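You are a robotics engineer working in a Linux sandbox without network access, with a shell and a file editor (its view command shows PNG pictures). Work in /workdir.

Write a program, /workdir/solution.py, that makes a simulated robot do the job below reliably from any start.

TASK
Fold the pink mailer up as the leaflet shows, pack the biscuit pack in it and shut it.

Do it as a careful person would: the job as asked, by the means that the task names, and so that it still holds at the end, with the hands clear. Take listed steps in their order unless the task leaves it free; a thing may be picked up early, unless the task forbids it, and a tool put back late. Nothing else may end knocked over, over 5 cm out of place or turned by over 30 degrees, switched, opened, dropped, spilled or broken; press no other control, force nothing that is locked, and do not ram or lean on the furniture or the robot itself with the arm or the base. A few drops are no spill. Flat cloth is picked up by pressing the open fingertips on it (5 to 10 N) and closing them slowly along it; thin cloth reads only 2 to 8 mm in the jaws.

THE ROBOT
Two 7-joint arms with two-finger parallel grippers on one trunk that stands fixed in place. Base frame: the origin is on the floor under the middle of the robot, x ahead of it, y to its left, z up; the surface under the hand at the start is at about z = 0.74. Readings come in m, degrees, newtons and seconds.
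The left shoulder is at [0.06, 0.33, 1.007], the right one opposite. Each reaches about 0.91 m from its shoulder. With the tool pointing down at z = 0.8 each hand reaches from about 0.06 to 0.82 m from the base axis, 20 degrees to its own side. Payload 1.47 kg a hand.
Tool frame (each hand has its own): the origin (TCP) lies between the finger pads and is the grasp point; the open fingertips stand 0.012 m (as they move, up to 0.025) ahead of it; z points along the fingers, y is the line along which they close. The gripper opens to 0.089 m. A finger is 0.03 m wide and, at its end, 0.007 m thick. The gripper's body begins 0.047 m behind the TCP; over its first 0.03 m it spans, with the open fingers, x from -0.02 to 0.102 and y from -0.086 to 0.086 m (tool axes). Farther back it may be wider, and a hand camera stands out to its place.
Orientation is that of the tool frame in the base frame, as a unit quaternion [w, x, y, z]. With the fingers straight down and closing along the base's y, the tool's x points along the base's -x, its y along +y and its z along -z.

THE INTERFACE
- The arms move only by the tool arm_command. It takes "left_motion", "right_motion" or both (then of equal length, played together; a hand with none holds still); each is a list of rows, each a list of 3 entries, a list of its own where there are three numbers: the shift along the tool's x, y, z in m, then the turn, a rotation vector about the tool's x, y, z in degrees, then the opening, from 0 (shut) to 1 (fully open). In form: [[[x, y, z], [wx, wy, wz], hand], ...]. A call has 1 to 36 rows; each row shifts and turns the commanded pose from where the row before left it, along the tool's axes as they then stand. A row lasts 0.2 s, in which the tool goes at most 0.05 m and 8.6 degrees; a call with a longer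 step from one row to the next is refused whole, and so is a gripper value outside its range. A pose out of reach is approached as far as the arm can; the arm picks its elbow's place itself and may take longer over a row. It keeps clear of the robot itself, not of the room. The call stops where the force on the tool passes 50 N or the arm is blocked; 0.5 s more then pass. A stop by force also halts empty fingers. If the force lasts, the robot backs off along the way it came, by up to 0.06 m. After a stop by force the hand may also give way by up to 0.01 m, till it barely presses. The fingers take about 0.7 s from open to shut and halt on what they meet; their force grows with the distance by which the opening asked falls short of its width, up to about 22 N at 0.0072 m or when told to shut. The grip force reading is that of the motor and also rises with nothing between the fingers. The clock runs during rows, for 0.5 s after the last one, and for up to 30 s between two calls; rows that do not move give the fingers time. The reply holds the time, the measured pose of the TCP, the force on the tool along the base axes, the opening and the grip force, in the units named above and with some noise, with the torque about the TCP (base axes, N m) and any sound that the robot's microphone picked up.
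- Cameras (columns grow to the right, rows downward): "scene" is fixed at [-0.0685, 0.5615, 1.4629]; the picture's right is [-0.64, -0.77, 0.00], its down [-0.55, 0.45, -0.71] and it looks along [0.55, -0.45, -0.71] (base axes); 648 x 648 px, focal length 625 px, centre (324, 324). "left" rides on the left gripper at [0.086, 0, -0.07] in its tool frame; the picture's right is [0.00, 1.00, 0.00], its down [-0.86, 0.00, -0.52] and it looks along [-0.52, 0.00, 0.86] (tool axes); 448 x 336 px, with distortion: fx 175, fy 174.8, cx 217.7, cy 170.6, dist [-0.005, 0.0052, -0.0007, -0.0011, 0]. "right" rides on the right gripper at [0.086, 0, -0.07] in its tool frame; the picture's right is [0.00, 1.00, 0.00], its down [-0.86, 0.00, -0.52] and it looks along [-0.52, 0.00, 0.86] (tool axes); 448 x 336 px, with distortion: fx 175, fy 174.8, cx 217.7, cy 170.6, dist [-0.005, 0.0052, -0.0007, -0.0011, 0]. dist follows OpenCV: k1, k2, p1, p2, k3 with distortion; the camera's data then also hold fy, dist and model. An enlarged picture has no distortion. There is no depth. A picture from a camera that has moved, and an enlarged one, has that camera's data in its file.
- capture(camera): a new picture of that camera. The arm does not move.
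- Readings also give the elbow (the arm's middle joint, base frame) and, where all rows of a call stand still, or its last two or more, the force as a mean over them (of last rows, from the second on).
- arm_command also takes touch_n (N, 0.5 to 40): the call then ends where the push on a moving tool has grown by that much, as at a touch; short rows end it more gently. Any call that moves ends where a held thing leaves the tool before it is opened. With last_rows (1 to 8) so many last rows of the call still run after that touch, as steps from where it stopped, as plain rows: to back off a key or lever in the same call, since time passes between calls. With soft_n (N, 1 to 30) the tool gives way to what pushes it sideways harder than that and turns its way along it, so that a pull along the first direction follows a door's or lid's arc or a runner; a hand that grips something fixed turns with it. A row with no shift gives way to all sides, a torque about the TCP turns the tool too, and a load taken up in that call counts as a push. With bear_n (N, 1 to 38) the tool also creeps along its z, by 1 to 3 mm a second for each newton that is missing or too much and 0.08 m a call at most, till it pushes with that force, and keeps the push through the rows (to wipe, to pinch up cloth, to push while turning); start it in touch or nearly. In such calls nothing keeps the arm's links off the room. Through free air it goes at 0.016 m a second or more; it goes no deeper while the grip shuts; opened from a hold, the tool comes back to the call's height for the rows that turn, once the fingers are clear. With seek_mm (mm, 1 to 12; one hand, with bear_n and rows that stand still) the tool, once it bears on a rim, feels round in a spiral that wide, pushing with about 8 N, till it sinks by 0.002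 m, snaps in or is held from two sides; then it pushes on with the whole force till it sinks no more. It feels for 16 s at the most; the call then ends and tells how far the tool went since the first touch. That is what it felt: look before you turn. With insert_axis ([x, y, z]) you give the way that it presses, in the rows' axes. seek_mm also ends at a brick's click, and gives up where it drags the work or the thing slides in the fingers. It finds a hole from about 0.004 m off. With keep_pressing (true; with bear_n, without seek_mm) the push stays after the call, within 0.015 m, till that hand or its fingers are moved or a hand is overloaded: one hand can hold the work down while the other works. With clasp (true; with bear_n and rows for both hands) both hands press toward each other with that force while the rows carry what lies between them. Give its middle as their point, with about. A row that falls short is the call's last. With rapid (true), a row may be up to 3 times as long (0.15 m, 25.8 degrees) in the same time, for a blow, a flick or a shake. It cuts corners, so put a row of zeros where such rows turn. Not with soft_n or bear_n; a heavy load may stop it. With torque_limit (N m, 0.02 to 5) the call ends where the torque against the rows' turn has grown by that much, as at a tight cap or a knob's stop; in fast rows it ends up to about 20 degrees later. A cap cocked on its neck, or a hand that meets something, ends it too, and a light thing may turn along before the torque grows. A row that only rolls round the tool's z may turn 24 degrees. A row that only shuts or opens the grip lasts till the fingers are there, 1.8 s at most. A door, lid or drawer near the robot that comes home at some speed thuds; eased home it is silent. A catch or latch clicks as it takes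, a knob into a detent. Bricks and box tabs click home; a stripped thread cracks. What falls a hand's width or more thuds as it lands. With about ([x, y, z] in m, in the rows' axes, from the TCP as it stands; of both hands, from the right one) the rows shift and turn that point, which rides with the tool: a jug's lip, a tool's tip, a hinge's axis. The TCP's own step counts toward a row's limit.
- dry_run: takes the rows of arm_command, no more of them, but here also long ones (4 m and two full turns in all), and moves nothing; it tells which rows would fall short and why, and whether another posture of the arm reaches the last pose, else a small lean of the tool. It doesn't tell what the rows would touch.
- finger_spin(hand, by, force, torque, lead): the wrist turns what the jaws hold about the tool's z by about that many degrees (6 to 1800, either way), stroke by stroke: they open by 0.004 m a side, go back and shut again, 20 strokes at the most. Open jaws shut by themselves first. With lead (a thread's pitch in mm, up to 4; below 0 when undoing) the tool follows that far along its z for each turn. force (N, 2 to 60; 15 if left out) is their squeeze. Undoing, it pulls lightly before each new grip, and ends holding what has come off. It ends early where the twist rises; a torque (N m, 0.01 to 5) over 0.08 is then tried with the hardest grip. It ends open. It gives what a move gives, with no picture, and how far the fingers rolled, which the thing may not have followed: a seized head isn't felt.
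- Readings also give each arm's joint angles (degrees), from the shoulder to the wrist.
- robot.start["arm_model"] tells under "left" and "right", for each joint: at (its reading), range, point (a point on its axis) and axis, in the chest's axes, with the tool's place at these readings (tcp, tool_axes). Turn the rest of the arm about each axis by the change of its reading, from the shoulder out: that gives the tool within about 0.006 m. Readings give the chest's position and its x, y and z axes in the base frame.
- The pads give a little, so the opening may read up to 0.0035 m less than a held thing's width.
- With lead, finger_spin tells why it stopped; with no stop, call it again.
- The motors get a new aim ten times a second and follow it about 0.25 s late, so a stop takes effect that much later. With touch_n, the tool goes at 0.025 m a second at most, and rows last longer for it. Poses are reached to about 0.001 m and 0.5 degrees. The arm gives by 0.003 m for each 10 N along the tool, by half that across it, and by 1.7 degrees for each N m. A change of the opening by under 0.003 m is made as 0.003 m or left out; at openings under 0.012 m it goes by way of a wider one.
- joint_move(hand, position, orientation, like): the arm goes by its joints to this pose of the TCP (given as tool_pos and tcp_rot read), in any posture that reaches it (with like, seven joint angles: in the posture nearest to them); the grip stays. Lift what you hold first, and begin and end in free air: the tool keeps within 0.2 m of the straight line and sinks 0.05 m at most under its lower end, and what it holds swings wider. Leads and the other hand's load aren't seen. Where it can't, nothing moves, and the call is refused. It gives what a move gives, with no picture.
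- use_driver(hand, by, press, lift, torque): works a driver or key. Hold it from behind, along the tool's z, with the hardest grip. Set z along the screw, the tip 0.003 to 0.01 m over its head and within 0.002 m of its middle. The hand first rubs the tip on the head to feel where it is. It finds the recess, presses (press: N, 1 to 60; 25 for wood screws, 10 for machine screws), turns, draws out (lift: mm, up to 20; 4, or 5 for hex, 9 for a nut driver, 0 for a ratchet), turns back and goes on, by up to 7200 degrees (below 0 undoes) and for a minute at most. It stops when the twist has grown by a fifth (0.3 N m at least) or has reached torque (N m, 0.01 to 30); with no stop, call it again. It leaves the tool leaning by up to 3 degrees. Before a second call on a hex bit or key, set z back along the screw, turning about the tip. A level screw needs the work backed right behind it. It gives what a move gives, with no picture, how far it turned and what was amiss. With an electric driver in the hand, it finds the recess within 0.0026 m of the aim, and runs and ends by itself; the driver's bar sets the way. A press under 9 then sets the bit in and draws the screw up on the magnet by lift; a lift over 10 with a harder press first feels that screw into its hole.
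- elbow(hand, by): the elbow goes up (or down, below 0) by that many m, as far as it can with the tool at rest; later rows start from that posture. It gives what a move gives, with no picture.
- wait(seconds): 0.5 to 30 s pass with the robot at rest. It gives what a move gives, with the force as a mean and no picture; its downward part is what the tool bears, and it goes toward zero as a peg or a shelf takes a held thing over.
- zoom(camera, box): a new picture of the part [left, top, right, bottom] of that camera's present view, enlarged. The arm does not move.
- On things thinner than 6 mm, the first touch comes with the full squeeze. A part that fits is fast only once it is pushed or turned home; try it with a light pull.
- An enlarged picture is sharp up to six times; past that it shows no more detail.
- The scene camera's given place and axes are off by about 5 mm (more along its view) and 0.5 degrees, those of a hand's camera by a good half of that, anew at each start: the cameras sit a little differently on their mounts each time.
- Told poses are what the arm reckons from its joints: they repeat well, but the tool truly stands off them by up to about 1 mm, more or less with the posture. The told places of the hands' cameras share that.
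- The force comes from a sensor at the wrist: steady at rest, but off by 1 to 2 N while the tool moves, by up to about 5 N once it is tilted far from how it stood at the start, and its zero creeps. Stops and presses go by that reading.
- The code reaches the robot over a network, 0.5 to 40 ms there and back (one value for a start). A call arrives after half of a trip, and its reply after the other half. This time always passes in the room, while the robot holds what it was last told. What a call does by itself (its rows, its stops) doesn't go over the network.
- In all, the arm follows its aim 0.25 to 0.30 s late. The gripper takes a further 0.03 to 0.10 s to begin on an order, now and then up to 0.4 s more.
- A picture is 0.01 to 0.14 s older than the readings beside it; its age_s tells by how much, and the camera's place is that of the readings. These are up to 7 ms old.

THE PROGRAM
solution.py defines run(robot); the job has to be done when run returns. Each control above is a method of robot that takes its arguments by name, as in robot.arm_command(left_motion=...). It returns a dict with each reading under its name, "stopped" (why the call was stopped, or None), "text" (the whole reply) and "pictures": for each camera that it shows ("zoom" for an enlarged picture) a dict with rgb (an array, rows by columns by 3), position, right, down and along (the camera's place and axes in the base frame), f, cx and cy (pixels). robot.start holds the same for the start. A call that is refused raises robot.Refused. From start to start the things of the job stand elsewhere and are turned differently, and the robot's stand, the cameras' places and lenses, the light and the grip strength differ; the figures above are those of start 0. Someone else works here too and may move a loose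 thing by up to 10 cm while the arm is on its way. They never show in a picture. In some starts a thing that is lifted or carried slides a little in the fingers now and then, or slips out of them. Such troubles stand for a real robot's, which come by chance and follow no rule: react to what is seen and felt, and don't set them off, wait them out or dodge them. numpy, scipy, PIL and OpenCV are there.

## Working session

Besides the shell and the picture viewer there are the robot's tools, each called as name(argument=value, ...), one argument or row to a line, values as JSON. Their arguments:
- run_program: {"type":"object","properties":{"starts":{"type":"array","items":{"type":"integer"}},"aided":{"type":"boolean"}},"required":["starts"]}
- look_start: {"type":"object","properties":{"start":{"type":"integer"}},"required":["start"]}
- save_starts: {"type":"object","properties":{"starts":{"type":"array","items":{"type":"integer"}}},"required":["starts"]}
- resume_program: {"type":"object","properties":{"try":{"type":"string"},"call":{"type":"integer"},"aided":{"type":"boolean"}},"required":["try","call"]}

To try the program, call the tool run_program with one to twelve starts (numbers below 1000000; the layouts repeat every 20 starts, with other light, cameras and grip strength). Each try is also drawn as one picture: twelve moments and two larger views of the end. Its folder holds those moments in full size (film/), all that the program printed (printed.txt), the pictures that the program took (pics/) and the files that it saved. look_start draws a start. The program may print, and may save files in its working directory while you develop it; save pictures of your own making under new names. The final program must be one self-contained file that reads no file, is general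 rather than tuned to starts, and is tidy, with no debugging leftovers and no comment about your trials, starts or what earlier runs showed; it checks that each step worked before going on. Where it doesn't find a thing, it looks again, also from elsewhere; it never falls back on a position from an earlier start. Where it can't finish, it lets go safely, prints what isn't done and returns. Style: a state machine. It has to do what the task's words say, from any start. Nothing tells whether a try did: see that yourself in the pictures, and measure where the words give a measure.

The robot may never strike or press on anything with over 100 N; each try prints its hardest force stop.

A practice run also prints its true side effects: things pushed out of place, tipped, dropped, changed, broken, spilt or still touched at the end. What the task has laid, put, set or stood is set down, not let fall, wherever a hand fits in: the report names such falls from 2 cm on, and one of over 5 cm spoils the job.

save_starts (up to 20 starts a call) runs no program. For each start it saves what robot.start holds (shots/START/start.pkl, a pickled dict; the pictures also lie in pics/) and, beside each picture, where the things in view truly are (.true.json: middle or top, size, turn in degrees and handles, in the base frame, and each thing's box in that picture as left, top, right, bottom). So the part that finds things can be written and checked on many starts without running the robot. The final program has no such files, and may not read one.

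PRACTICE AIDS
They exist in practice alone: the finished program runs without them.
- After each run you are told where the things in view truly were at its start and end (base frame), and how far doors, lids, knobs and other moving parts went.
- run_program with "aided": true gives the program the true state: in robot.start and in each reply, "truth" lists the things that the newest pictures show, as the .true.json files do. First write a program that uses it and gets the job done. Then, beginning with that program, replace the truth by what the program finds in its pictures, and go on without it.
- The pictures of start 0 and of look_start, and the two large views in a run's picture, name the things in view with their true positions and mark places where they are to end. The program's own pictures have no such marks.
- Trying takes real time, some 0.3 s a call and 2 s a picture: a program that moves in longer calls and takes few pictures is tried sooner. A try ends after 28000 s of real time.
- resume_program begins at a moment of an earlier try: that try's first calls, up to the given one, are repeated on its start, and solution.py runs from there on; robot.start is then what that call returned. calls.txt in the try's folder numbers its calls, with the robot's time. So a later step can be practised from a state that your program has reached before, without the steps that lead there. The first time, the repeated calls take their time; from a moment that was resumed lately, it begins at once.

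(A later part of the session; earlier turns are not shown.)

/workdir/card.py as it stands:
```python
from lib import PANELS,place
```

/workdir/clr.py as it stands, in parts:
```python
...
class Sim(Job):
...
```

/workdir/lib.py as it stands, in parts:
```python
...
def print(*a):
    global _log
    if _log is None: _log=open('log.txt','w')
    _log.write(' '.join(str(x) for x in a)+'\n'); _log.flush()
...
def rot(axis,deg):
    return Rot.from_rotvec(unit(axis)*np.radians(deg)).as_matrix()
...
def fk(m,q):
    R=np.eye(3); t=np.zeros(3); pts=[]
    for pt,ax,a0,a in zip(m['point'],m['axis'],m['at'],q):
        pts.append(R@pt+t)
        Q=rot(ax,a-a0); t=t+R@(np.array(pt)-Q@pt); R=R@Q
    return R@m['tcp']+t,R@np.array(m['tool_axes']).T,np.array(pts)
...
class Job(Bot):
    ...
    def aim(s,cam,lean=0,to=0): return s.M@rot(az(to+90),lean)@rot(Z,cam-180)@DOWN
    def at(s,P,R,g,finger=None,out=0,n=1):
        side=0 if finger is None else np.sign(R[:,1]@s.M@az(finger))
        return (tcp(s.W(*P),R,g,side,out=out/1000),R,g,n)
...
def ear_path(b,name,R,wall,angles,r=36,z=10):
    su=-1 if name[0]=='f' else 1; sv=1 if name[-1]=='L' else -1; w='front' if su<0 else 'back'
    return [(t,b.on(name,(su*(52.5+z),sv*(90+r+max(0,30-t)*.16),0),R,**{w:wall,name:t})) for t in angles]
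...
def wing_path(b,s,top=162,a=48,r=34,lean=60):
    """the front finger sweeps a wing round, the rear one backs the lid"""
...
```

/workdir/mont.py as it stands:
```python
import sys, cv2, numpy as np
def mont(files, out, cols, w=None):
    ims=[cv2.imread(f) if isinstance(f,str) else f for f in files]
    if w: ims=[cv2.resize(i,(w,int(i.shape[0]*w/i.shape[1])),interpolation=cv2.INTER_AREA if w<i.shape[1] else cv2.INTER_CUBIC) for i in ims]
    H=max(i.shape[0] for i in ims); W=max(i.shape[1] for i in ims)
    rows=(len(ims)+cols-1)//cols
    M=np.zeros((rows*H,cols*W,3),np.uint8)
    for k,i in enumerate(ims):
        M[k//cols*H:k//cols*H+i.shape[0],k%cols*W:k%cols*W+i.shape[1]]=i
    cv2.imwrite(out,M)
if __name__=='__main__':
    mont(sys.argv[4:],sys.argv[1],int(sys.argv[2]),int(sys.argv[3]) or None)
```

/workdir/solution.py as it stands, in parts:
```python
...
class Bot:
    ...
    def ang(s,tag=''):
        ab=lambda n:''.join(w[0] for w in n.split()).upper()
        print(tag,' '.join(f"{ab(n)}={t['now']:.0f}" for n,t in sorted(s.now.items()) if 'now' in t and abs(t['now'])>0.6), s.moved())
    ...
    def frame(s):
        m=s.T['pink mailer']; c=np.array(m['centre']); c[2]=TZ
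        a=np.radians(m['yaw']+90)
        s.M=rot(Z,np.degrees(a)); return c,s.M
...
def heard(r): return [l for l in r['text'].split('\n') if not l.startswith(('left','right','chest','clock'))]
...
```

resume_program(
  try="042_start19",
  call=266,
  aided=true,
)

```text
start 19: the program ran to its end; ended at 430 s after 30 calls; force stops 0; side effects: none; picture: runs/043_start19/film.png
truly, at the start (base frame, m): pink mailer middle [0.385, 0.194, 0.741], turned -94.0 degrees; biscuit pack middle [0.545, -0.118, 0.75], turned 140.0 degrees; pink mailer inside top [0.389, 0.194, 0.743], turned -94.0 degrees; pink mailer left inner wall middle [0.397, 0.373, 0.741], turned to 0.0 degrees (shut 90.0, open 0.0); pink mailer left wall top middle [0.395, 0.344, 0.741], turned to 0.0 degrees (shut 90.0, open 0.0); pink mailer left back ear middle [0.47, 0.301, 0.741], turned to 0.0 degrees (shut 90.0, open 0.0); pink mailer left outer wall middle [0.393, 0.314, 0.741], turned to -0.0 degrees (shut 90.0, open 0.0); pink mailer left lid wing middle [0.548, 0.285, 0.741], turned to 0.0 degrees (shut 90.0, open 0.0); pink mailer left front ear middle [0.315, 0.312, 0.741], turned to -0.0 degrees (shut 90.0, open 0.0); pink mailer right inner wall middle [0.373, 0.015, 0.741], turned to 0.0 degrees (shut 90.0, open 0.0); pink mailer back wall middle [0.464, 0.189, 0.741], turned to -0.0 degrees (shut 90.0, open 0.0); pink mailer right wall top middle [0.375, 0.045, 0.741], turned to 0.0 degrees (shut 90.0, open 0.0); pink mailer lid middle [0.541, 0.184, 0.741], turned to -0.0 degrees (shut 90.0, open 0.0); pink mailer right outer wall middle [0.377, 0.074, 0.741], turned to -0.0 degrees (shut 90.0, open 0.0); pink mailer right back ear middle [0.455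, 0.077, 0.741], turned to 0.0 degrees (shut 90.0, open 0.0); pink mailer tuck flap middle [0.615, 0.179, 0.741], turned to -0.0 degrees (shut 90.0, open 0.0)
truly, at the end (base frame, m): pink mailer middle [0.358, 0.222, 0.741], turned -102.0 degrees; biscuit pack middle [0.35, 0.223, 0.753], turned -100.0 degrees; pink mailer inside top [0.362, 0.221, 0.743], turned -102.0 degrees; pink mailer back wall middle [0.409, 0.212, 0.768], turned to 91.0 degrees (shut 90.0, open 0.0); pink mailer lid middle [0.359, 0.222, 0.793], turned to 90.2 degrees (shut 90.0, open 0.0); pink mailer right lid wing middle [0.342, 0.142, 0.774], turned to 90.9 degrees (shut 90.0, open 0.0); pink mailer right inner wall middle [0.341, 0.138, 0.77], turned to 99.0 degrees (shut 90.0, open 0.0); pink mailer right wall top middle [0.34, 0.134, 0.795], turned to 80.1 degrees (shut 90.0, open 0.0); pink mailer left lid wing middle [0.375, 0.302, 0.774], turned to 91.7 degrees (shut 90.0, open 0.0); pink mailer right outer wall middle [0.339, 0.131, 0.768], turned to 89.6 degrees (shut 90.0, open 0.0); pink mailer left inner wall middle [0.376, 0.307, 0.769], turned to 96.6 degrees (shut 90.0, open 0.0); pink mailer left wall top middle [0.376, 0.31, 0.795], turned to 82.5 degrees (shut 90.0, open 0.0); pink mailer left outer wall middle [0.377, 0.314, 0.768], turned to 89.5 degrees (shut 90.0, open 0.0); pink mailer tuck flap middle [0.309, 0.232, 0.769], turned to 89.4 degrees (shut 90.0, open 0.0); pink mailer front wall middle [0.306, 0.233, 0.768], turned to 89.4 degrees (shut 90.0, open 0.0); pink mailer right front ear middle [0.31, 0.14, 0.767], turned to 89.5 degrees (shut 90.0, open 0.0)
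truly, parts that move: pink mailer left inner wall turns from 90 (shut) to 0 (open) degrees: 0 at the start, 0 to 96.6 on the way, 96.6 at the end; pink mailer left wall top turns from 90 (shut) to 0 (open) degrees: 0 at the start, 0 to 82.5 on the way, 82.5 at the end; pink mailer left back ear turns from 90 (shut) to 0 (open) degrees: 0 at the start, 0 to 0 on the way, 0 at the end; pink mailer left outer wall turns from 90 (shut) to 0 (open) degrees: -0 at the start, -0 to 89.5 on the way, 89.5 at the end; pink mailer left lid wing turns from 90 (shut) to 0 (open) degrees: 0 at the start, 0 to 91.7 on the way, 91.7 at the end; pink mailer left front ear turns from 90 (shut) to 0 (open) degrees: -0 at the start, -0 to -0 on the way, -0 at the end; pink mailer right inner wall turns from 90 (shut) to 0 (open) degrees: 0 at the start, 0 to 99 on the way, 99 at the end; pink mailer back wall turns from 90 (shut) to 0 (open) degrees: -0 at the start, -0 to 91.2 on the way, 91 at the end
```

```bash
cd /workdir; D=$(ls -d runs/* | tail -1); cat $D/log.txt | sed -E 's/ (L[BIOWF][EWT]|R[BIOWF][EWT]|FW)=[0-9]+//g'; python mont.py v/a.png 3 420 $D/c1.png $D/c2.png $D/c3.png
```

```text
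 F[0.1 0.  0.5] BW=91 LLW=92 L=14 RLW=91 TF=59 ((0.359, 0.223, 0.741), -102.0, 0)
(24, 84, -2, 1) F[-0.7 -0.4  4. ] BW=91 LLW=92 L=24 RLW=91 TF=87 
 [0.2 0.  0.4]
(48, 98, -2, 3) F[-2.3 -0.1  3.5] BW=91 LLW=92 L=48 RLW=91 TF=102 ((0.361, 0.222, 0.741), -102.0, 0)
 [ 2.7 -0.3  0.7]
(62, 107, -2, 4) F[-4.3 -0.6  3.2] BW=91 LLW=92 L=64 RLW=91 TF=108 ((0.362, 0.222, 0.741), -102.0, 0)
 [ 3.9 -0.1  0.4]
(75, 104, -1, 3) F[-3.5  0.6  1.7] BW=91 LLW=92 L=76 RLW=91 TF=101 
 [ 4.  -0.3  0.6]
off F[ 0.3 -0.1  0.2] BW=91 LLW=92 L=75 RLW=91 TF=101 ((0.358, 0.222, 0.741), -102.0, 0)
75 F[0.6 0.2 1.6] BW=91 LLW=92 L=78 RLW=91 TF=99 

65 F[ 0.4 -0.1  2. ] BW=91 LLW=92 L=84 RLW=91 TF=95 

59 F[-0.   0.1  1.3] BW=91 LLW=92 L=88 RLW=91 TF=92 

55 F[ 0.2 -0.3  2.4] BW=91 LLW=92 L=90 RLW=91 TF=89 

end F[ 0.4 -0.5  0.3] BW=91 LLW=92 L=90 RLW=91 TF=89 
end F[ 0.4 -0.5  0.3] BW=91 LLW=92 L=90 RLW=91 TF=89 
```

View /workdir/v/a.png

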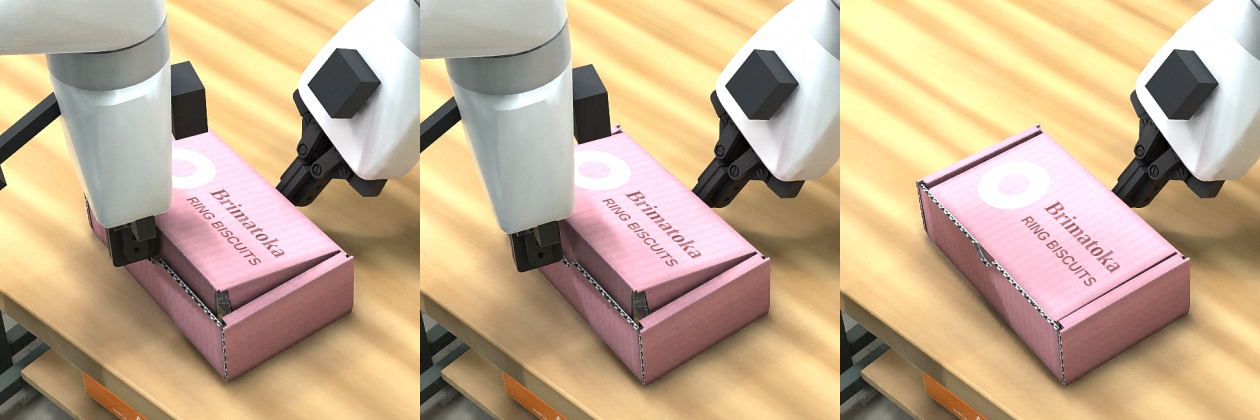

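```bash
cd /workdir
python - <<'E'
import json,glob,pickle,numpy as np
for k in range(20):
    T={}
    for f in glob.glob(f'shots/{k}/pics/*.true.json'):
        t=json.load(open(f)); t=t['things'] if isinstance(t,dict) else t
        T.update({x['name']:x for x in t})
    st=pickle.load(open(f'shots/{k}/start.pkl','rb'))
    m=T['pink mailer']; o=[k,m['centre'],m['yaw']+90,m['size'][:2]]
    for n,x in T.items():
        if 'pink' not in n: o+=[n[:7],x['centre'],x['yaw']]
    print(*o,np.round(st['chest position'],3))
E
python mont.py v/a.png 5 300 $(for k in 0 1 2 3 4 5 6 7 8 9 10 11 12 13 14 15 16 17 18 19; do echo shots/$k/pics/000_right.png; done)
```

```text
0 [0.37, 0.193, 0.741] -10.0 [0.186, 0.105] biscuit [0.523, -0.147, 0.75] 0.0 [ 0.    -0.     1.007]
1 [0.406, 0.167, 0.741] 26.0 [0.186, 0.105] biscuit [0.547, -0.172, 0.75] 123.0 [0.    0.    1.007]
2 [0.346, 0.139, 0.741] -13.0 [0.186, 0.105] biscuit [0.544, -0.138, 0.75] -103.0 [-0.    -0.     1.007]
3 [0.411, 0.172, 0.741] -6.0 [0.186, 0.105] biscuit [0.588, -0.084, 0.75] 129.0 [ 0.    -0.     1.007]
4 [0.387, 0.172, 0.741] -3.0 [0.186, 0.105] biscuit [0.534, -0.123, 0.75] -159.0 [-0.     0.     1.007]
5 [0.34, 0.161, 0.741] 4.0 [0.186, 0.105] biscuit [0.497, -0.123, 0.75] 128.0 [0.    0.    1.007]
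6 [0.301, 0.161, 0.741] -1.0 [0.186, 0.105] biscuit [0.439, -0.167, 0.75] 147.0 [-0.    -0.     1.007]Traceback (most recent call last):
  File "<stdin>", line 10, in <module>
KeyError: 'yaw'
```

View /workdir/v/a.png

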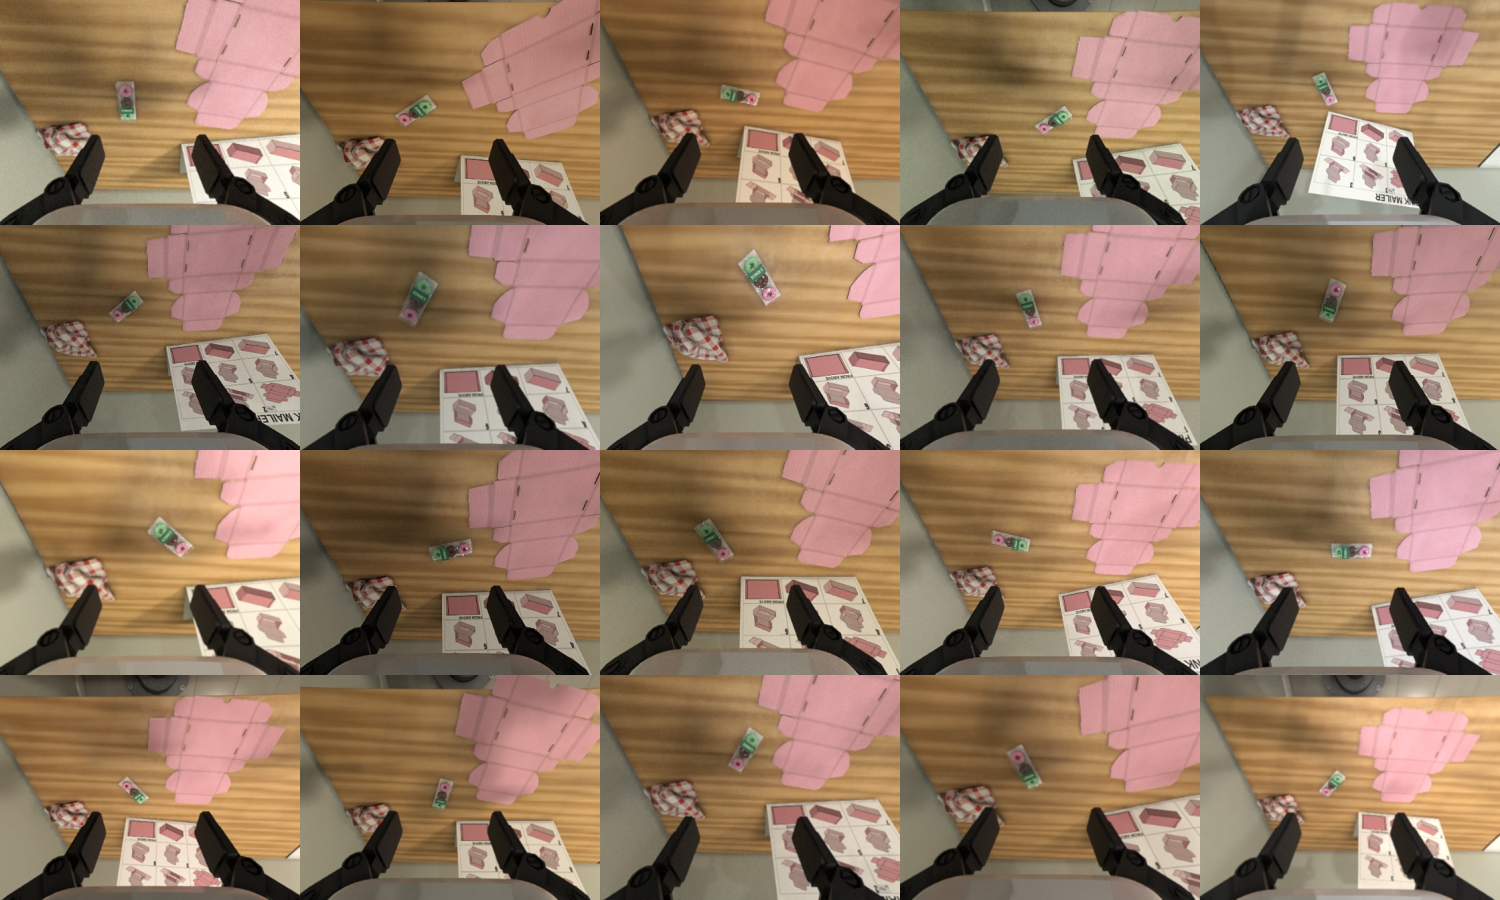

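```bash
cd /workdir; cat > t.py <<'E'
import json,glob,pickle,numpy as np,cv2
from mont import mont
def top(pic,x0=.1,x1=.95,y0=-.55,y1=.55,k=.002,z=.74):
    xs=np.arange(x1,x0,-k); ys=np.arange(y1,y0,-k)
    G=np.stack([*np.meshgrid(xs,ys,indexing='ij'),np.full((len(xs),len(ys)),z)],-1)
    d=G-pic['position']; w=np.maximum(d@pic['along'],1e-3)
    return cv2.remap(pic['rgb'][:,:,::-1],(pic['cx']+pic['f']*(d@pic['right'])/w).astype('f4'),(pic['cy']+pic['f']*(d@pic['down'])/w).astype('f4'),cv2.INTER_LINEAR)
ims=[]
for k in range(20):
    T={}
    for f in glob.glob(f'shots/{k}/pics/*.true.json'):
        t=json.load(open(f)); t=t['things'] if isinstance(t,dict) else t
        T.update({x['name']:x for x in t})
    st=pickle.load(open(f'shots/{k}/start.pkl','rb'))
    m=T['pink mailer']; p=T['biscuit pack']
    im=top(st['pictures']['right']); i2=top(st['pictures']['left']); bad=im.max(2)<45; im[bad]=i2[bad]
    for x in (.2,.6,.7): cv2.line(im,(0,int((.95-x)/.002)),(550,int((.95-x)/.002)),(255,0,0),1)
    for y in (0,.2): cv2.line(im,(int((.55-y)/.002),0),(int((.55-y)/.002),500),(255,0,0),1)
    cv2.putText(im,str(k),(5,40),0,1.4,(0,255,255),3); ims.append(im)
    print(k,m['centre'][:2],m['yaw']+90,p['centre'][:2],p['yaw'],[(n,x.get('centre')) for n,x in T.items() if 'pink' not in n and 'pack' not in n],np.round(st['left_tool_pos'],2),np.round(st['right_tool_pos'],2))
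mont(ims,'v/a.png',5,300)
E
python t.py
```

```text
0 [0.37, 0.193] -10.0 [0.523, -0.147] 0.0 [] [0.41 0.34 1.07] [ 0.45 -0.09  1.  ]
1 [0.406, 0.167] 26.0 [0.547, -0.172] 123.0 [] [0.39 0.25 1.08] [ 0.46 -0.08  0.99]
2 [0.346, 0.139] -13.0 [0.544, -0.138] -103.0 [] [0.37 0.27 1.08] [ 0.48 -0.12  1.04]
3 [0.411, 0.172] -6.0 [0.588, -0.084] 129.0 [] [0.45 0.27 1.06] [ 0.45 -0.11  1.  ]
4 [0.387, 0.172] -3.0 [0.534, -0.123] -159.0 [] [0.39 0.24 1.07] [ 0.46 -0.04  1.12]
5 [0.34, 0.161] 4.0 [0.497, -0.123] 128.0 [] [0.38 0.26 1.09] [ 0.46 -0.05  1.1 ]
6 [0.301, 0.161] -1.0 [0.439, -0.167] 147.0 [] [0.39 0.3  1.07] [ 0.45 -0.09  0.99]
7 [0.351, 0.074] 8.0 [0.504, -0.271] -143.0 [('tea towel', [0.67, -0.477, 0.761])] [0.42 0.19 1.07] [ 0.57 -0.31  1.01]
8 [0.312, 0.044] -4.0 [0.453, -0.262] -165.0 [] [0.44 0.13 1.06] [ 0.41 -0.21  1.08]
9 [0.309, 0.113] 3.0 [0.44, -0.208] -22.0 [] [0.44 0.26 1.03] [ 0.43 -0.17  1.06]
10 [0.344, 0.099] 3.0 [0.537, -0.14] -128.0 [] [0.46 0.28 0.99] [ 0.51 -0.21  0.99]
11 [0.359, 0.109] 7.0 [0.499, -0.14] -78.0 [] [0.38 0.26 1.08] [ 0.44 -0.16  1.  ]
12 [0.32, 0.181] -11.0 [0.486, -0.204] -151.0 [] [0.44 0.27 1.07] [ 0.45 -0.11  1.01]
13 [0.332, 0.211] -3.0 [0.444, -0.201] 76.0 [] [0.42 0.33 1.08] [ 0.38 -0.08  1.07]
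14 [0.334, 0.113] 9.0 [0.511, -0.135] -90.0 [] [0.39 0.25 1.08] [ 0.44 -0.16  1.03]
15 [0.359, 0.136] -4.0 [0.549, -0.125] 40.0 [] [0.42 0.33 1.03] [ 0.38 -0.07  1.07]
16 [0.39, 0.118] -11.0 [0.604, -0.131] -15.0 [] [0.54 0.34 0.99] [ 0.45 -0.12  1.04]
17 [0.326, 0.134] -11.0 [0.45, -0.11] 148.0 [] [0.44 0.35 1.04] [ 0.45 -0.11  1.05]
18 [0.311, 0.166] 12.0 [0.491, -0.173] 25.0 [('mailer leaflet', [0.71, 0.277, 0.873])] [0.48 0.32 1.01] [ 0.45 -0.12  1.  ]
19 [0.385, 0.194] -4.0 [0.545, -0.118] 140.0 [] [0.49 0.44 1.03] [ 0.39 -0.06  1.12]
```

View /workdir/v/a.png

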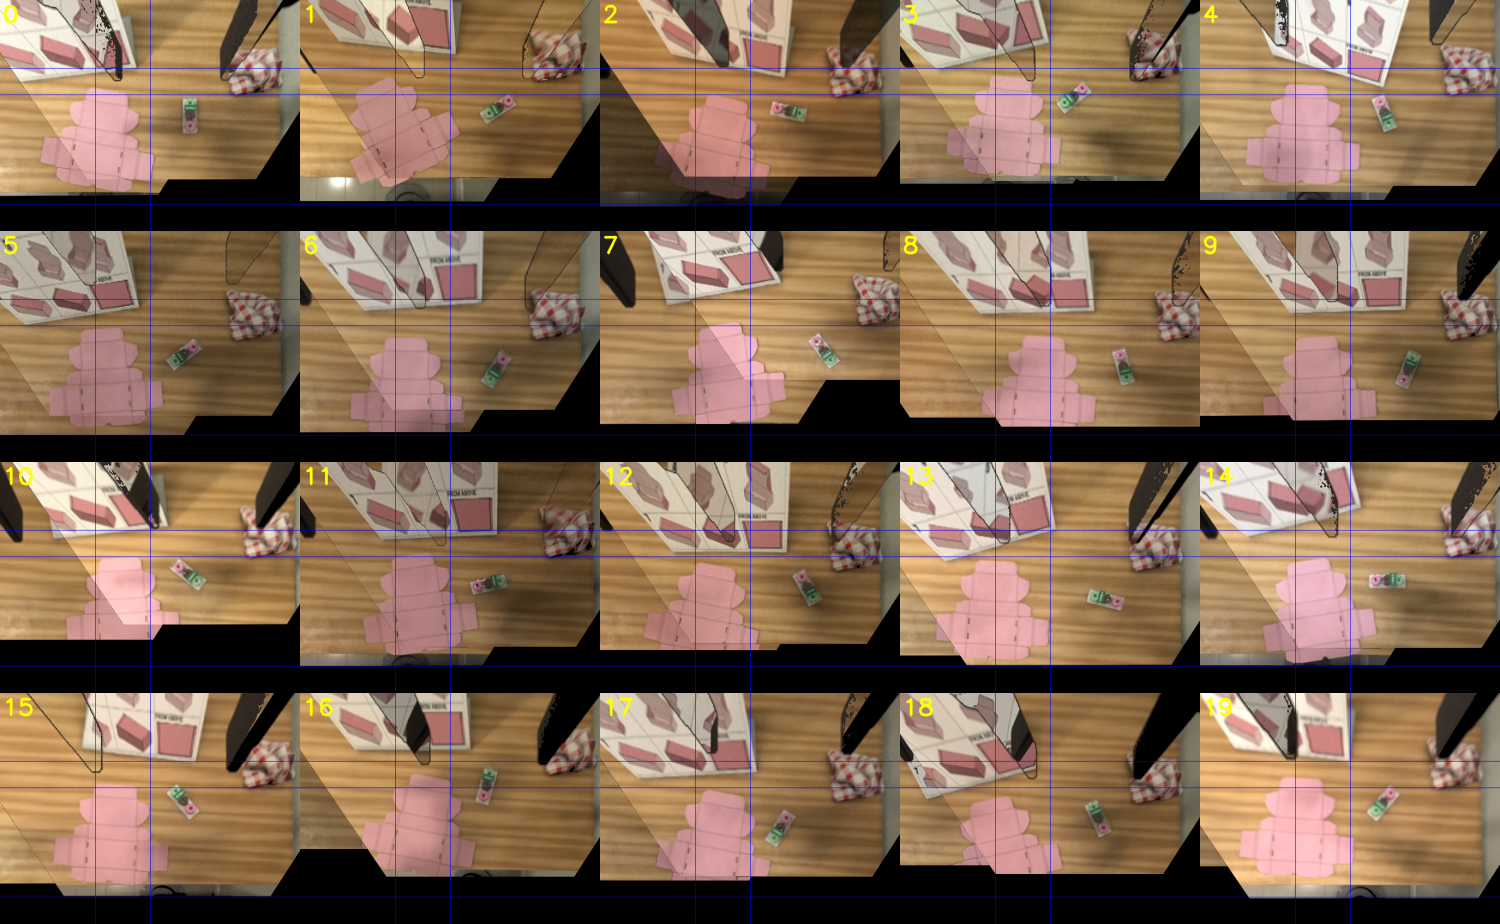

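```bash
cd /workdir; cat > t.py <<'E'
from clr import *
exec(open('steps.py').read()); print=builtins.print
s=Sim(19); s.c=np.array([.41,.2,.74]); s.M=rot(Z,-25)
def sols(h,wp):
    p,R=wp[:2]; m=s.model[h]; lim=np.array(m['range']); out=[]
    d=np.asarray(p)-s.chest-m['point'][0]; sg=m['axis'][0][2]; yaw=np.degrees(np.arctan2(d[1],d[0]))
    for q5,q6 in ((0,50),(0,-40),(90,40),(-90,40)):
      for w in (-120,0,120):
        def res(q):
            P,Q,_=fk(m,q); return np.r_[(P+s.chest-p)*1000,Rot.from_matrix(Q.T@R).as_rotvec()*300,q[2]*.05]
        r=least_squares(res,np.array([sg*yaw,10,0,120,q5,q6,w],float),bounds=(lim[:,0]-[0,0,0,0,20,0,20],lim[:,1]+[0,0,0,0,20,0,20]),max_nfev=60)
        q=np.round(r.x).astype(int).tolist()
        if r.cost<.05 and not any(np.abs(np.array(q)-o).max()<5 for o in out): out.append(q)
    return out
if __name__=='__main__':
  print(s.model['right']['range'])
  for cam,lean in ((270,12),(270,25),(90,25),(90,32),(90,40),(90,50)):
    print('R hold',cam,lean,sols('right',s.at((-52.5,-62,20),s.aim(cam,lean,-90),0)))
  for cam,lean in ((90,20),(270,30),(270,40)):
    print('L hold',cam,lean,sols('left',s.at((-52.5,62,20),s.aim(cam,lean,90),0)))
  for h,sg in (('left',1),('right',-1)):
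    n=h[0].upper()
    for t,w in ear_path(s,'bear'+n,s.aim(180,48,112*sg),85,(0,90,160),z=14): print(n,'bear',t,sols(h,w))
    for t,w in ear_path(s,'fear'+n,s.aim(180),90,(0,160),z=12): print(n,'fear',t,sols(h,w))
    for t,w in wing_path(s,sg)[::9]: print(n,'wing',t,sols(h,w))
E
python t.py
```

```text
[[-175.0, 175.0], [-116.0, 118.0], [-175.0, 175.0], [-3.0, 181.0], [-175.0, 175.0], [-95.0, 178.0], [-175.0, 175.0]]
R hold 270 12 [[61, 27, 0, 119, 2, 23, -186], [61, 27, 0, 119, 2, 23, 174], [60, 49, 0, 74, 181, -45, -6], [60, 49, 0, 74, -179, -45, -6]]
R hold 270 25 [[59, 25, 4, 130, 11, 0, -195], [64, 25, 0, 129, 25, 1, 154], [59, 37, 0, 96, 186, -23, -12], [56, 37, 5, 96, 178, -23, -4], [59, 37, 0, 96, -173, -23, -12]]
R hold 90 25 [[64, 25, 0, 129, 25, 1, -26], [59, 37, 0, 96, 187, -23, 168], [59, 37, 0, 96, -173, -23, -192]]
R hold 90 32 [[55, 26, 1, 134, -20, -13, 12], [70, 28, 0, 120, 100, -2, -97], [54, 32, 3, 106, 195, -11, 157], [54, 32, 5, 105, -172, -11, -195], [50, 30, 0, 116, -110, -8, 98]]
R hold 90 40 [[63, 27, 0, 116, 159, 4, -161], [57, 29, 0, 138, -11, -28, 4], [61, 28, 2, 116, 162, 3, 195], [59, 28, 4, 115, -195, 3, -169], [59, 28, 4, 115, -195, 3, 191]]
R hold 90 50 [[60, 25, 0, 125, 170, 20, -174], [57, 36, 0, 140, -8, -47, 1], [60, 25, 0, 125, 170, 20, 186], [60, 25, 0, 125, -190, 20, -174], [60, 25, 0, 125, -190, 20, 186]]
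L hold 90 20 [[-8, 29, 0, 118, -157, -47, -141], [-1, 3, 0, 148, 28, 41, 41]]
L hold 270 30 [[-7, 8, 0, 143, 33, 51, -148], [-14, 36, 0, 113, -151, -55, 30]]
L hold 270 40 [[-12, 15, 0, 137, 36, 60, -154], [-17, 43, 0, 107, -148, -63, 24]]
L bear 0 [[-16, 32, 0, 115, 52, 64, 103], [-20, 61, 0, 78, -134, -72, -73]]
L bear 90 [[-16, 23, 0, 129, 53, 62, 98], [-23, 51, 0, 99, -133, -65, -83]]
L bear 160 [[-11, 22, 0, 132, 58, 59, 98], [-19, 49, 0, 105, -129, -62, -84]]
L fear 0 [[-3, 0, 0, 155, 0, 25, 152], [-3, 22, 0, 123, 180, -35, -28], [-3, 22, 0, 123, -180, -35, -28]]
L fear 160 [[10, 2, 0, 152, 0, 26, -195], [10, 2, 0, 152, 0, 26, 165], [10, 24, 0, 119, 180, -37, -15], [13, 25, -3, 119, -178, -37, -17]]
L wing -12 [[-15, 44, 0, 86, 42, 95, -144]]
L wing 162 [[-12, 31, 0, 108, 43, 88, -149], [-12, 63, 0, 72, -137, -92, 35], [-17, 31, 5, 108, 42, 87, -147]]
R bear 0 [[50, 33, 0, 148, 7, -50, -112], [47, 20, 0, 133, -171, 22, 63], [47, 20, 0, 133, 189, 22, 63]]
R bear 90 [[62, 34, 0, 144, 20, -46, -113], [54, 22, 0, 130, -156, 21, 53]]
R bear 160 [[61, 36, 0, 136, 21, -41, -115], [53, 27, 0, 121, -154, 18, 50]]
R fear 0 [[62, 22, 0, 122, 0, 36, -93], [62, 48, 0, 79, 180, -54, 87], [62, 48, 0, 79, -180, -54, 87]]
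R fear 160 [[58, 33, 0, 104, 0, 43, -97], [58, 73, 0, 32, 180, -75, 83], [58, 73, 0, 32, -180, -75, 83]]
R wing -12 [[38, 12, 0, 138, 136, 35, -157], [25, 31, 0, 143, -42, -56, 4]]
R wing 162 [[48, 17, 0, 130, 148, 29, -161], [39, 32, 0, 139, -29, -52, 5]]
```

```bash
cd /workdir; grep -h SHORT runs/*/log.txt | cut -c1-400 | tail -5; grep -h STOP runs/*/log.txt | cut -c1-220 | sed -E 's/row [0-9]+/row N/' | sort | uniq -c | sort -rn | head; cat runs/033_start19/log.txt | cut -c1-170 | head -40; python - <<'E'
import pickle
st=pickle.load(open('shots/19/start.pkl','rb'))
print(st.keys()); print({k:(v if k!='rgb' else v.shape) for k,v in st['pictures']['left'].items()})
E
ls runs/043_start19/pics | head -20
```

```text
SHORT right [ 10.  -0. -19.] clock: 58.2
SHORT right [ 16.  -1. -14.] clock: 60.3
SHORT right [ 12.  -1. -14.] clock: 61.2
SHORT left [ -8.   3. -13.] []
SHORT right [-4.  2. -8.] ['hardest press of base, trunk or arm so far: 59 N', 'stops so far: 3']
      3 STOP stopped in row N (left hand): the held thing left the tool; the commanded pose is now the 
      2 STOP stopped in row N (right hand): the held thing left the tool; the commanded pose is now the measured one
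      2 STOP stopped in row N (right hand): the arm was blocked (forearm on something outside); the commanded pose is now the measured one
      2 STOP stopped in row N (right hand): the arm was blocked (forearm on something outside); the com
      1 STOP stopped in row N (right hand): the force on the tool passed its limit at 50 N (the reading
      1 STOP stopped in row N (right hand): the arm was blocked; the commanded pose is now the measured one
      1 STOP stopped in row N (right hand): the arm was blocked; the commanded pose is now the measured
      1 STOP stopped in row N (left hand): the held thing left the tool; the commanded pose is now the measured one
jmove left [ -0.  14.   0. 103.  -2.  94.  86.] [0.4, 13.9, -0.5, 103.5, -2.1, 94.4, 86.4] None [0.4 0.3 0.2]
jmove right [ 63.  -6.  -0. 128.  -6.  55. -20.] [54.4, -5.8, 8.2, 128.6, -4.8, 55.3, -20.6] None [-0.7  0.3  0.1]
hold 1 [ 0.1 -0.9 25.9]
engage z 0.2 d 9.3 [-8.8 -0.4  2.5]
up F[-6.5 -1.1  5.2] BW=50 FW=7 ROW=5 ((0.405, 0.193, 0.782), -94.0, 50)
let BW=19 FW=1 RBE=1 ROW=1 ((0.388, 0.194, 0.759), -94.0, 19)
hold 1 [ 0.3 -1.  29.8]
engage z 0.6 d 12.9 [-12.3  -1.7   3.2]
lift F[-13.2  -3.3   6.2] BW=18 FW=44 RBE=1 ((0.386, 0.194, 0.741), -94.0, 0)
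rel F[-0.4 -0.4  2.1] BW=18 FW=15 RBE=1 ((0.386, 0.195, 0.741), -94.0, 0)
hold 1 [-0.3 -0.4 29.7]
max F[-4.8 -4.1 12.9] BW=18 FW=143 LFE=-16 RBE=1 RFE=-16 ((0.386, 0.194, 0.741), -94.0, 0)
rest F[-0.   0.2  0.2] BW=18 FW=86 LFE=-10 RFE=-10 ((0.386, 0.194, 0.741), -93.0, 0)
front BW=18 FW=86 LFE=-10 RFE=-10 ((0.388, 0.194, 0.756), -93.0, 15)
hold 1 [-0.8  0.8 26.6]
4 F[0.8 0.3 0.1] BW=37 FW=85 L=6 RBE=1 RFE=-10 RWT=1 TF=1 ((0.386, 0.194, 0.741), -93.0, 0)
7 F[ 0.8  0.1 -0.8] BW=63 FW=85 LFE=-10 L=10 RBE=1 RFE=-10 RWT=1 TF=3 ((0.386, 0.194, 0.742), -93.0, 0)
10 F[ 1.1  0.1 -0.4] BW=100 FW=85 LFE=-10 L=7 RBE=1 RFE=-10 RWT=1 TF=1 ((0.386, 0.194, 0.741), -93.0, 0)
13 F[ 2.4 -0.3  0.9] BW=131 FW=85 L=1 RFE=-10 RWT=1 TF=1 
150 F[4.7 1.3 8.6] BW=140 FW=85 LBE=-6 L=1 RBE=-6 RFE=-10 RWT=1 TF=1 
156 F[ 4.2  0.8 13.5] BW=143 FW=85 LBE=-12 L=1 RBE=-12 RFE=-10 RWT=1 TF=1 
162 F[ 4.   0.8 16.7] BW=145 FW=85 LBE=-19 L=1 RBE=-19 RFE=-10 RWT=1 TF=1 
back BW=88 FW=85 LBE=-15 L=1 RBE=-15 RFE=-10 RWT=1 TF=1 
pinch F[-0.2  0.3  0.2] BW=87 FW=90 LFE=-10 L=1 RBE=-15 RFE=-10 RWT=1 TF=1 ((0.385, 0.194, 0.742), -93.0, 0)
 t=117.7 L e[-0.2 0.4 0. ] F[-0.2 0.1 -0.3] w0 R e[0.1 0.2 0.7] F[-0.2 0.3 0.2] w3
carried F[-0.3  0.5  0.3] BW=84 FW=90 LFE=-10 L=1 RBE=-15 RFE=-10 RWT=1 TF=1 ((0.439, 0.201, 0.742), -115.0, 0)
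jmove left [-20.  32.   0.  95.  44.  80. 116.] [-19.3, 32.3, -0.5, 95.1, 44.3, 79.9, 116.3] None [-0.4 -0.5 -0.3]
bear F[-0.9  0.3  0.2] BW=79 FW=90 LBE=154 LFE=-10 L=1 RBE=-15 RFE=-10 RWT=1 ((0.439, 0.2, 0.742), -115.0, 0)
rest F[-0.7  0.  -0.8] BW=79 FW=90 LBE=88 LFE=-10 RBE=-15 RFE=-10 RWT=1 ((0.439, 0.201, 0.742), -115.0, 0)
jmove left [ -5. -11.   1. 149.   0.  42. 150.] [-8.2, -11.5, 3.6, 149.0, 1.4, 42.5, 149.4] None [ 0.2 -0.4  0.2]
fear F[ 0.5  0.  -0.1] BW=79 FW=90 LBE=88 LFE=158 RBE=-15 RFE=-10 RWT=1 ((0.438, 0.201, 0.742), -115.0, 0)
rest F[-0.3  0.2  0.3] BW=79 FW=90 LBE=88 LFE=91 RBE=-15 RFE=-10 RWT=1 
raised F[-0.4 -0.1 -0.4] BW=79 FW=84 LBE=88 LFE=91 RBE=-15 RFE=-10 RWT=1 ((0.438, 0.201, 0.747), -115.0, 6)
[0.514, 0.363, 0.747]
2 7.049903243190084
lowered F[0.8 7.9 0.6] BW=79 FW=90 LBE=88 LFE=91 LIW=6 LWT=6 RBE=-15 RFE=-10 RWT=1 ((0.437, 0.198, 0.742), -115.0, 0)
[15, 13, 13] F[-0.1  3.4  1.3] BW=79 FW=90 LBE=88 LFE=91 LIW=15 LOW=8 LWT=26 RBE=-15 RFE=-10 RWT=1 ((0.438, 0.199, 0.742), -115.0, 0)
[58, 14, 14] F[-0.1 -0.3  0. ] BW=79 FW=90 LBE=88 LFE=91 LWT=6 RBE=-15 RFE=-10 RWT=1 ((0.438, 0.201, 0.742), -115.0, 0)
dict_keys(['stopped', 'text', 'clock', 'left_tool_pos', 'left_tcp_rot', 'left_contact_force', 'left_wrist_torque', 'left_width', 'left_gripper_force', 'left_joint angles', 'left_elbow', 'right_tool_pos', 'right_tcp_rot', 'right_contact_force', 'right_wrist_torque', 'right_width', 'right_gripper_force', 'right_joint angles', 'right_elbow', 'chest position', 'chest axes', 'pictures', 'arm_model'])
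{'position': array([0.3993, 0.4357, 1.1031]), 'right': array([-0.0013,  1.    , -0.0015]), 'down': array([0.8567, 0.0018, 0.5158]), 'along': array([ 5.158e-01, -6.000e-04, -8.567e-01]), 'f': 175.0, 'cx': 217.7, 'cy': 170.6, 'fy': 174.8, 'dist': array([-0.005 ,  0.0052, -0.0007, -0.0011,  0.    ]), 'model': 'radial', 'age_s': 0.041, 'rgb': (336, 448, 3)}
313_scene.json
313_scene.png
314_scene.json
314_scene.png
316_scene.json
316_scene.png
319_scene.json
319_scene.png
321_scene.json
321_scene.png
323_scene.json
323_scene.png
325_scene.json
325_scene.png
326_zoom.json
326_zoom.png
328_scene.json
328_scene.png
329_zoom.json
329_zoom.png
```

```bash
mkdir -p /workdir/src; cd /workdir/src; cat > p1.py <<'E'
"""Fold the pink mailer as its leaflet shows, put the biscuit pack in and shut the lid.

Lengths are millimetres, angles degrees, forces newtons. The mailer's own frame has its origin on
the table under the middle of the base, with u toward the lid, v to the left and z up. Level
directions are given as bearings in that frame: 0 toward the lid, 90 to the left.
"""
import re
from collections import Counter, namedtuple

import cv2
import numpy as np
from scipy.optimize import least_squares
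from scipy.spatial.transform import Rotation

X, Y, Z = np.eye(3)
SIDE = {'left': 1, 'right': -1}
OTHER = {'left': 'right', 'right': 'left'}
TABLE = 740.0
CARD = 3.0
SPAN = 88.8


class Setback(Exception):
    """A step did not go as planned."""


# ---------------------------------------------------------------- geometry

def cos_sin(angle):
    return np.cos(np.radians(angle)), np.sin(np.radians(angle))


def bearing(angle):
    return np.array([*cos_sin(angle), 0.0])


def turn(axis, angle):
    return cv2.Rodrigues(np.asarray(axis, float) * np.radians(angle))[0]


def turn_between(start, end):
    """Rotation vector, in the axes of start, that leads from one orientation to another."""
    return np.degrees(Rotation.from_matrix(start.T @ end).as_rotvec())


def tool_axes(camera, lean=0, toward=0):
    """Fingers down, the hand's camera on one bearing and the wrist leaning toward another."""
    return turn(bearing(toward + 90), lean) @ turn(Z, camera) @ np.diag([1.0, -1.0, -1.0])


def finger_reach(opening):
    """How far the fingertips stand ahead of the TCP; they swing on 55 mm links."""
    return np.sqrt(55 ** 2 - (SPAN / 2 * opening - 9.5) ** 2) - 30.45


Step = namedtuple('Step', 'point axes opening rows', defaults=(None, None, None, 1))
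STILL = Step(rows=2)


# ---------------------------------------------------------------- the mailer

Panel = namedtuple('Panel', 'parent hinge axis outline')


def cut_blank():
    """The panels of the flat blank, each after the one that it is hinged to."""
    def mirror(points, u, v):
        return [(u * a, v * b) for a, b in points]

    def both(half, u, v):
        return half + mirror(half[::-1], u, v)

    notch = [(-105.2 + 11 * s, 11 * c) for c, s in map(cos_sin, (0, 30, 60, 80))]
    corner = [(231 + 22 * s, 55 + 22 * c) for c, s in map(cos_sin, (0, 22, 45, 68, 90))]
    ear = [(55.5, 90), (55.5, 133), (59.5, 137.4), (87, 137.4), (101.3, 112.6), (102.7, 90)]
    wing = [(108, 82), (109.2, 89), (112.5, 96.3), (118, 103), (127.3, 111), (150.5, 125.2),
            (184.2, 125.2), (199.6, 82)]
    outer = both([(53.7, 93.2), (53.7, 146.4)], -1, 1)
    top = both([(49.7, 146.4), (49.7, 153.1)], -1, 1)
    inner = both([(49.5, 153.1), (46.5, 202.5), (37, 202.5), (37, 205.8), (17, 205.8), (17, 202.5)], -1, 1)
    panels = {
        'base': Panel(None, None, None, both([(-52.5, 93.2), (52.5, 93.2)], 1, -1)),
        'front': Panel('base', (-52.5, 0), Y, both([(-52.5, 90), (-105.2, 90)] + notch, 1, -1)),
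        'back': Panel('base', (52.5, 0), -Y, both([(52.5, 90), (105.6, 90)], 1, -1)),
        'lid': Panel('back', (105.6, 0), -Y, both([(105.6, 82), (207.2, 82)], 1, -1)),
        'tuck': Panel('lid', (207.2, 0), -Y, both([(207.2, 77)] + corner, 1, -1))}
    for side, s in SIDE.items():
        for name, parent, v, outline in (
                ('front ear', 'front', 90, mirror(ear, -1, 1)), ('back ear', 'back', 90, ear),
                ('wing', 'lid', 82, wing), ('outer', 'base', 93.2, outer),
                ('top', f'{side} outer', 146.4, top), ('inner', f'{side} top', 153.1, inner)):
            panels[f'{side} {name}'] = Panel(parent, (0, s * v), s * X, mirror(outline, 1, s))
    return panels


PANELS = cut_blank()


def fold(angles):
    """Rotation and shift of every panel for these crease angles; the others lie flat."""
    places = {'base': (np.eye(3), np.zeros(3))}
    for name, panel in PANELS.items():
        if panel.parent:
            axes, shift = places[panel.parent]
            bend = turn(panel.axis, angles.get(name, 0))
            hinge = np.array([*panel.hinge, CARD / 2])
            places[name] = axes @ bend, shift + axes @ (hinge - bend @ hinge)
    return places


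def folded(panel, point, angles):
    """Where a point of the flat blank gets to, and the normal of its panel's outer face."""
    axes, shift = fold(angles)[panel]
    return axes @ point + shift, -axes[:, 2]


def side_angles(side, outer, top, inner):
    return {f'{side} outer': outer, f'{side} top': top, f'{side} inner': inner}


class Mailer:
    """Where the mailer lies and how far each crease is folded."""

    def __init__(self, x, y, heading):
        self.angles = {name: 0.0 for name in PANELS if name != 'base'}
        self.put(x, y, heading)

    def put(self, x, y, heading):
        self.origin, self.heading, self.axes = np.array([x, y, TABLE]), heading, turn(Z, heading)

    def to_base(self, points):
        return self.origin + np.asarray(points, float) @ self.axes.T

    def from_base(self, points):
        return (points - self.origin) @ self.axes

    def aim(self, camera, lean=0, toward=0):
        return self.axes @ tool_axes(camera, lean, toward)

    def tip(self, point, axes, opening=0, finger=None, out=0, rows=1):
        """The step that brings the middle between the fingertips to a point.

        With finger, it is the tip of the finger on that bearing, out millimetres behind its pad.
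        """
        side = 0 if finger is None else np.sign(axes[:, 1] @ self.axes @ bearing(finger))
        offset = [0, side * (SPAN / 2 * opening + out), finger_reach(opening)]
        return Step(self.to_base(point) - axes @ offset, axes, opening, rows)

    def touch(self, panel, u, v, axes, angles):
        """The step in which the shut fingers meet a panel's outer face, folded to these angles."""
        point, normal = folded(panel, (u, v, 0), angles)
        x, y, z = -axes.T @ self.axes @ normal
        bulk = max(14.5 * abs(x) + 6.5 * abs(y), 8 * abs(x) + 13.5 * abs(y) - 10 * z)
        return self.tip(point + normal * bulk, axes)


E
cat > p3.py <<'E'
# ---------------------------------------------------------------- the arms

class Arms:
    """Moves the hands through steps that are given in the base frame."""

    def __init__(self, robot):
        self.robot = robot
        self.reading = robot.start
        self.model = robot.start['arm_model']
        self.chest = np.array(robot.start['chest position']) * 1000
        self.chest_axes = np.array(robot.start['chest axes']).T
        self.goal = {}
        self.heard = ''
        for hand in SIDE:
            self.settle(hand, min(1.0, self.width(hand) / SPAN))

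    def point(self, hand):
        return np.array(self.reading[f'{hand}_tool_pos']) * 1000

    def force(self, hand):
        return np.array(self.reading[f'{hand}_contact_force'])

    def width(self, hand):
        return self.reading[f'{hand}_width'] * 1000

    def shoulder(self, hand):
        return self.chest + self.chest_axes @ self.model[hand]['point'][0] * 1000

    def settle(self, hand, opening):
        """Take the measured pose as the commanded one, as the robot does after a stop."""
        w, *xyz = self.reading[f'{hand}_tcp_rot']
        self.goal[hand] = Step(self.point(hand), Rotation.from_quat([*xyz, w]).as_matrix(), opening)

    def shifted(self, hand, shift, rows=1):
        return Step(self.goal[hand].point + shift, rows=rows)

    def wait(self, seconds):
        self.reading = self.robot.wait(seconds=seconds)

    def track(self, hand, steps, speed, spin):
        """One pose for each row of 0.2 s along the steps."""
        poses, last = [], self.goal[hand]
        for step in steps:
            step = Step(*(old if new is None else new for old, new in zip(last, step)))
            shift, twist = step.point - last.point, turn_between(last.axes, step.axes)
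            seconds = max(np.linalg.norm(shift) / speed, np.linalg.norm(twist) / spin)
            count = max(step.rows, int(np.ceil(seconds / 0.2 - 1e-6)))
            poses += [Step(last.point + shift * part, last.axes @ turn(twist, part),
                           last.opening + (step.opening - last.opening) * part)
                      for part in np.arange(1, count + 1) / count]
            last = step
        return poses

    def move(self, hand, *steps, speed=200, spin=40):
        self.move_both({hand: steps}, speed, spin)

    def move_both(self, paths, speed=200, spin=40):
        """Play the paths together; a stop by force or a pose out of reach is a setback."""
        tracks = {hand: self.track(hand, steps, speed, spin) for hand, steps in paths.items()}
        self.heard = ''
        for _ in range(12):
            count = min(36, max(map(len, tracks.values())))
            if not count:
                return
            played = {hand: (poses + [(poses or [self.goal[hand]])[-1]] * count)[:count]
                      for hand, poses in tracks.items()}
            stop = self.play(played)
            if stop:
                row = re.search(r'row (\d+)', stop)
                done = min(count, int(row[1])) - 1 if row else count - 1
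                for hand, poses in played.items():
                    self.settle(hand, poses[done].opening)
                if 'left the tool' not in stop:
                    raise Setback(stop)
                tracks = {hand: self.track(hand, [poses[done]._replace(rows=2)], speed, spin)
                          + tracks[hand][done + 1:] for hand, poses in played.items()}
            else:
                tracks = {hand: poses[count:] for hand, poses in tracks.items()}
                self.check_reached(played)
        raise Setback('the move was stopped again and again')

    def play(self, tracks):
        motions = {}
        for hand, poses in tracks.items():
            rows = motions[f'{hand}_motion'] = []
            for pose in poses:
                last, self.goal[hand] = self.goal[hand], pose
                rows.append([(last.axes.T @ (pose.point - last.point) / 1000).tolist(),
                             turn_between(last.axes, pose.axes).tolist(), float(np.clip(pose.opening, 0, 1))])
        self.reading = self.robot.arm_command(**motions)
        self.heard += ' '.join(re.findall(r'^heard.*', self.reading['text'], re.M))
        return self.reading['stopped']

    def check_reached(self, hands):
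        worst = 0
        for hand in hands:
            miss = np.linalg.norm(self.point(hand) - self.goal[hand].point) - 1.2 * np.linalg.norm(self.force(hand))
            worst = max(worst, miss)
            if miss > 2:
                self.settle(hand, self.goal[hand].opening)
        if worst > 8:
            raise Setback('a hand fell short of its place')

    def forward(self, hand, joints):
        model, axes, shift = self.model[hand], np.eye(3), np.zeros(3)
        for point, axis, at, joint in zip(model['point'], model['axis'], model['at'], joints):
            bend = turn(axis, joint - at)
            axes, shift = axes @ bend, shift + axes @ (point - bend @ point)
        return (self.chest + self.chest_axes @ (axes @ model['tcp'] + shift) * 1000,
                self.chest_axes @ axes @ np.transpose(model['tool_axes']))

    def posture(self, hand, step):
        """Joint angles for a pose with the elbow up, the forearm unrolled and the limits far off."""
        low, high = np.transpose(self.model[hand]['range'])
        x, y, _ = step.point - self.shoulder(hand)
        swivel = self.model[hand]['axis'][0][2] * np.degrees(np.arctan2(y, x))

        def misfit(joints):
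            point, axes = self.forward(hand, joints)
            return np.r_[point - step.point, 5 * turn_between(axes, step.axes), 0.02 * joints[2], 0.005 * joints[4],
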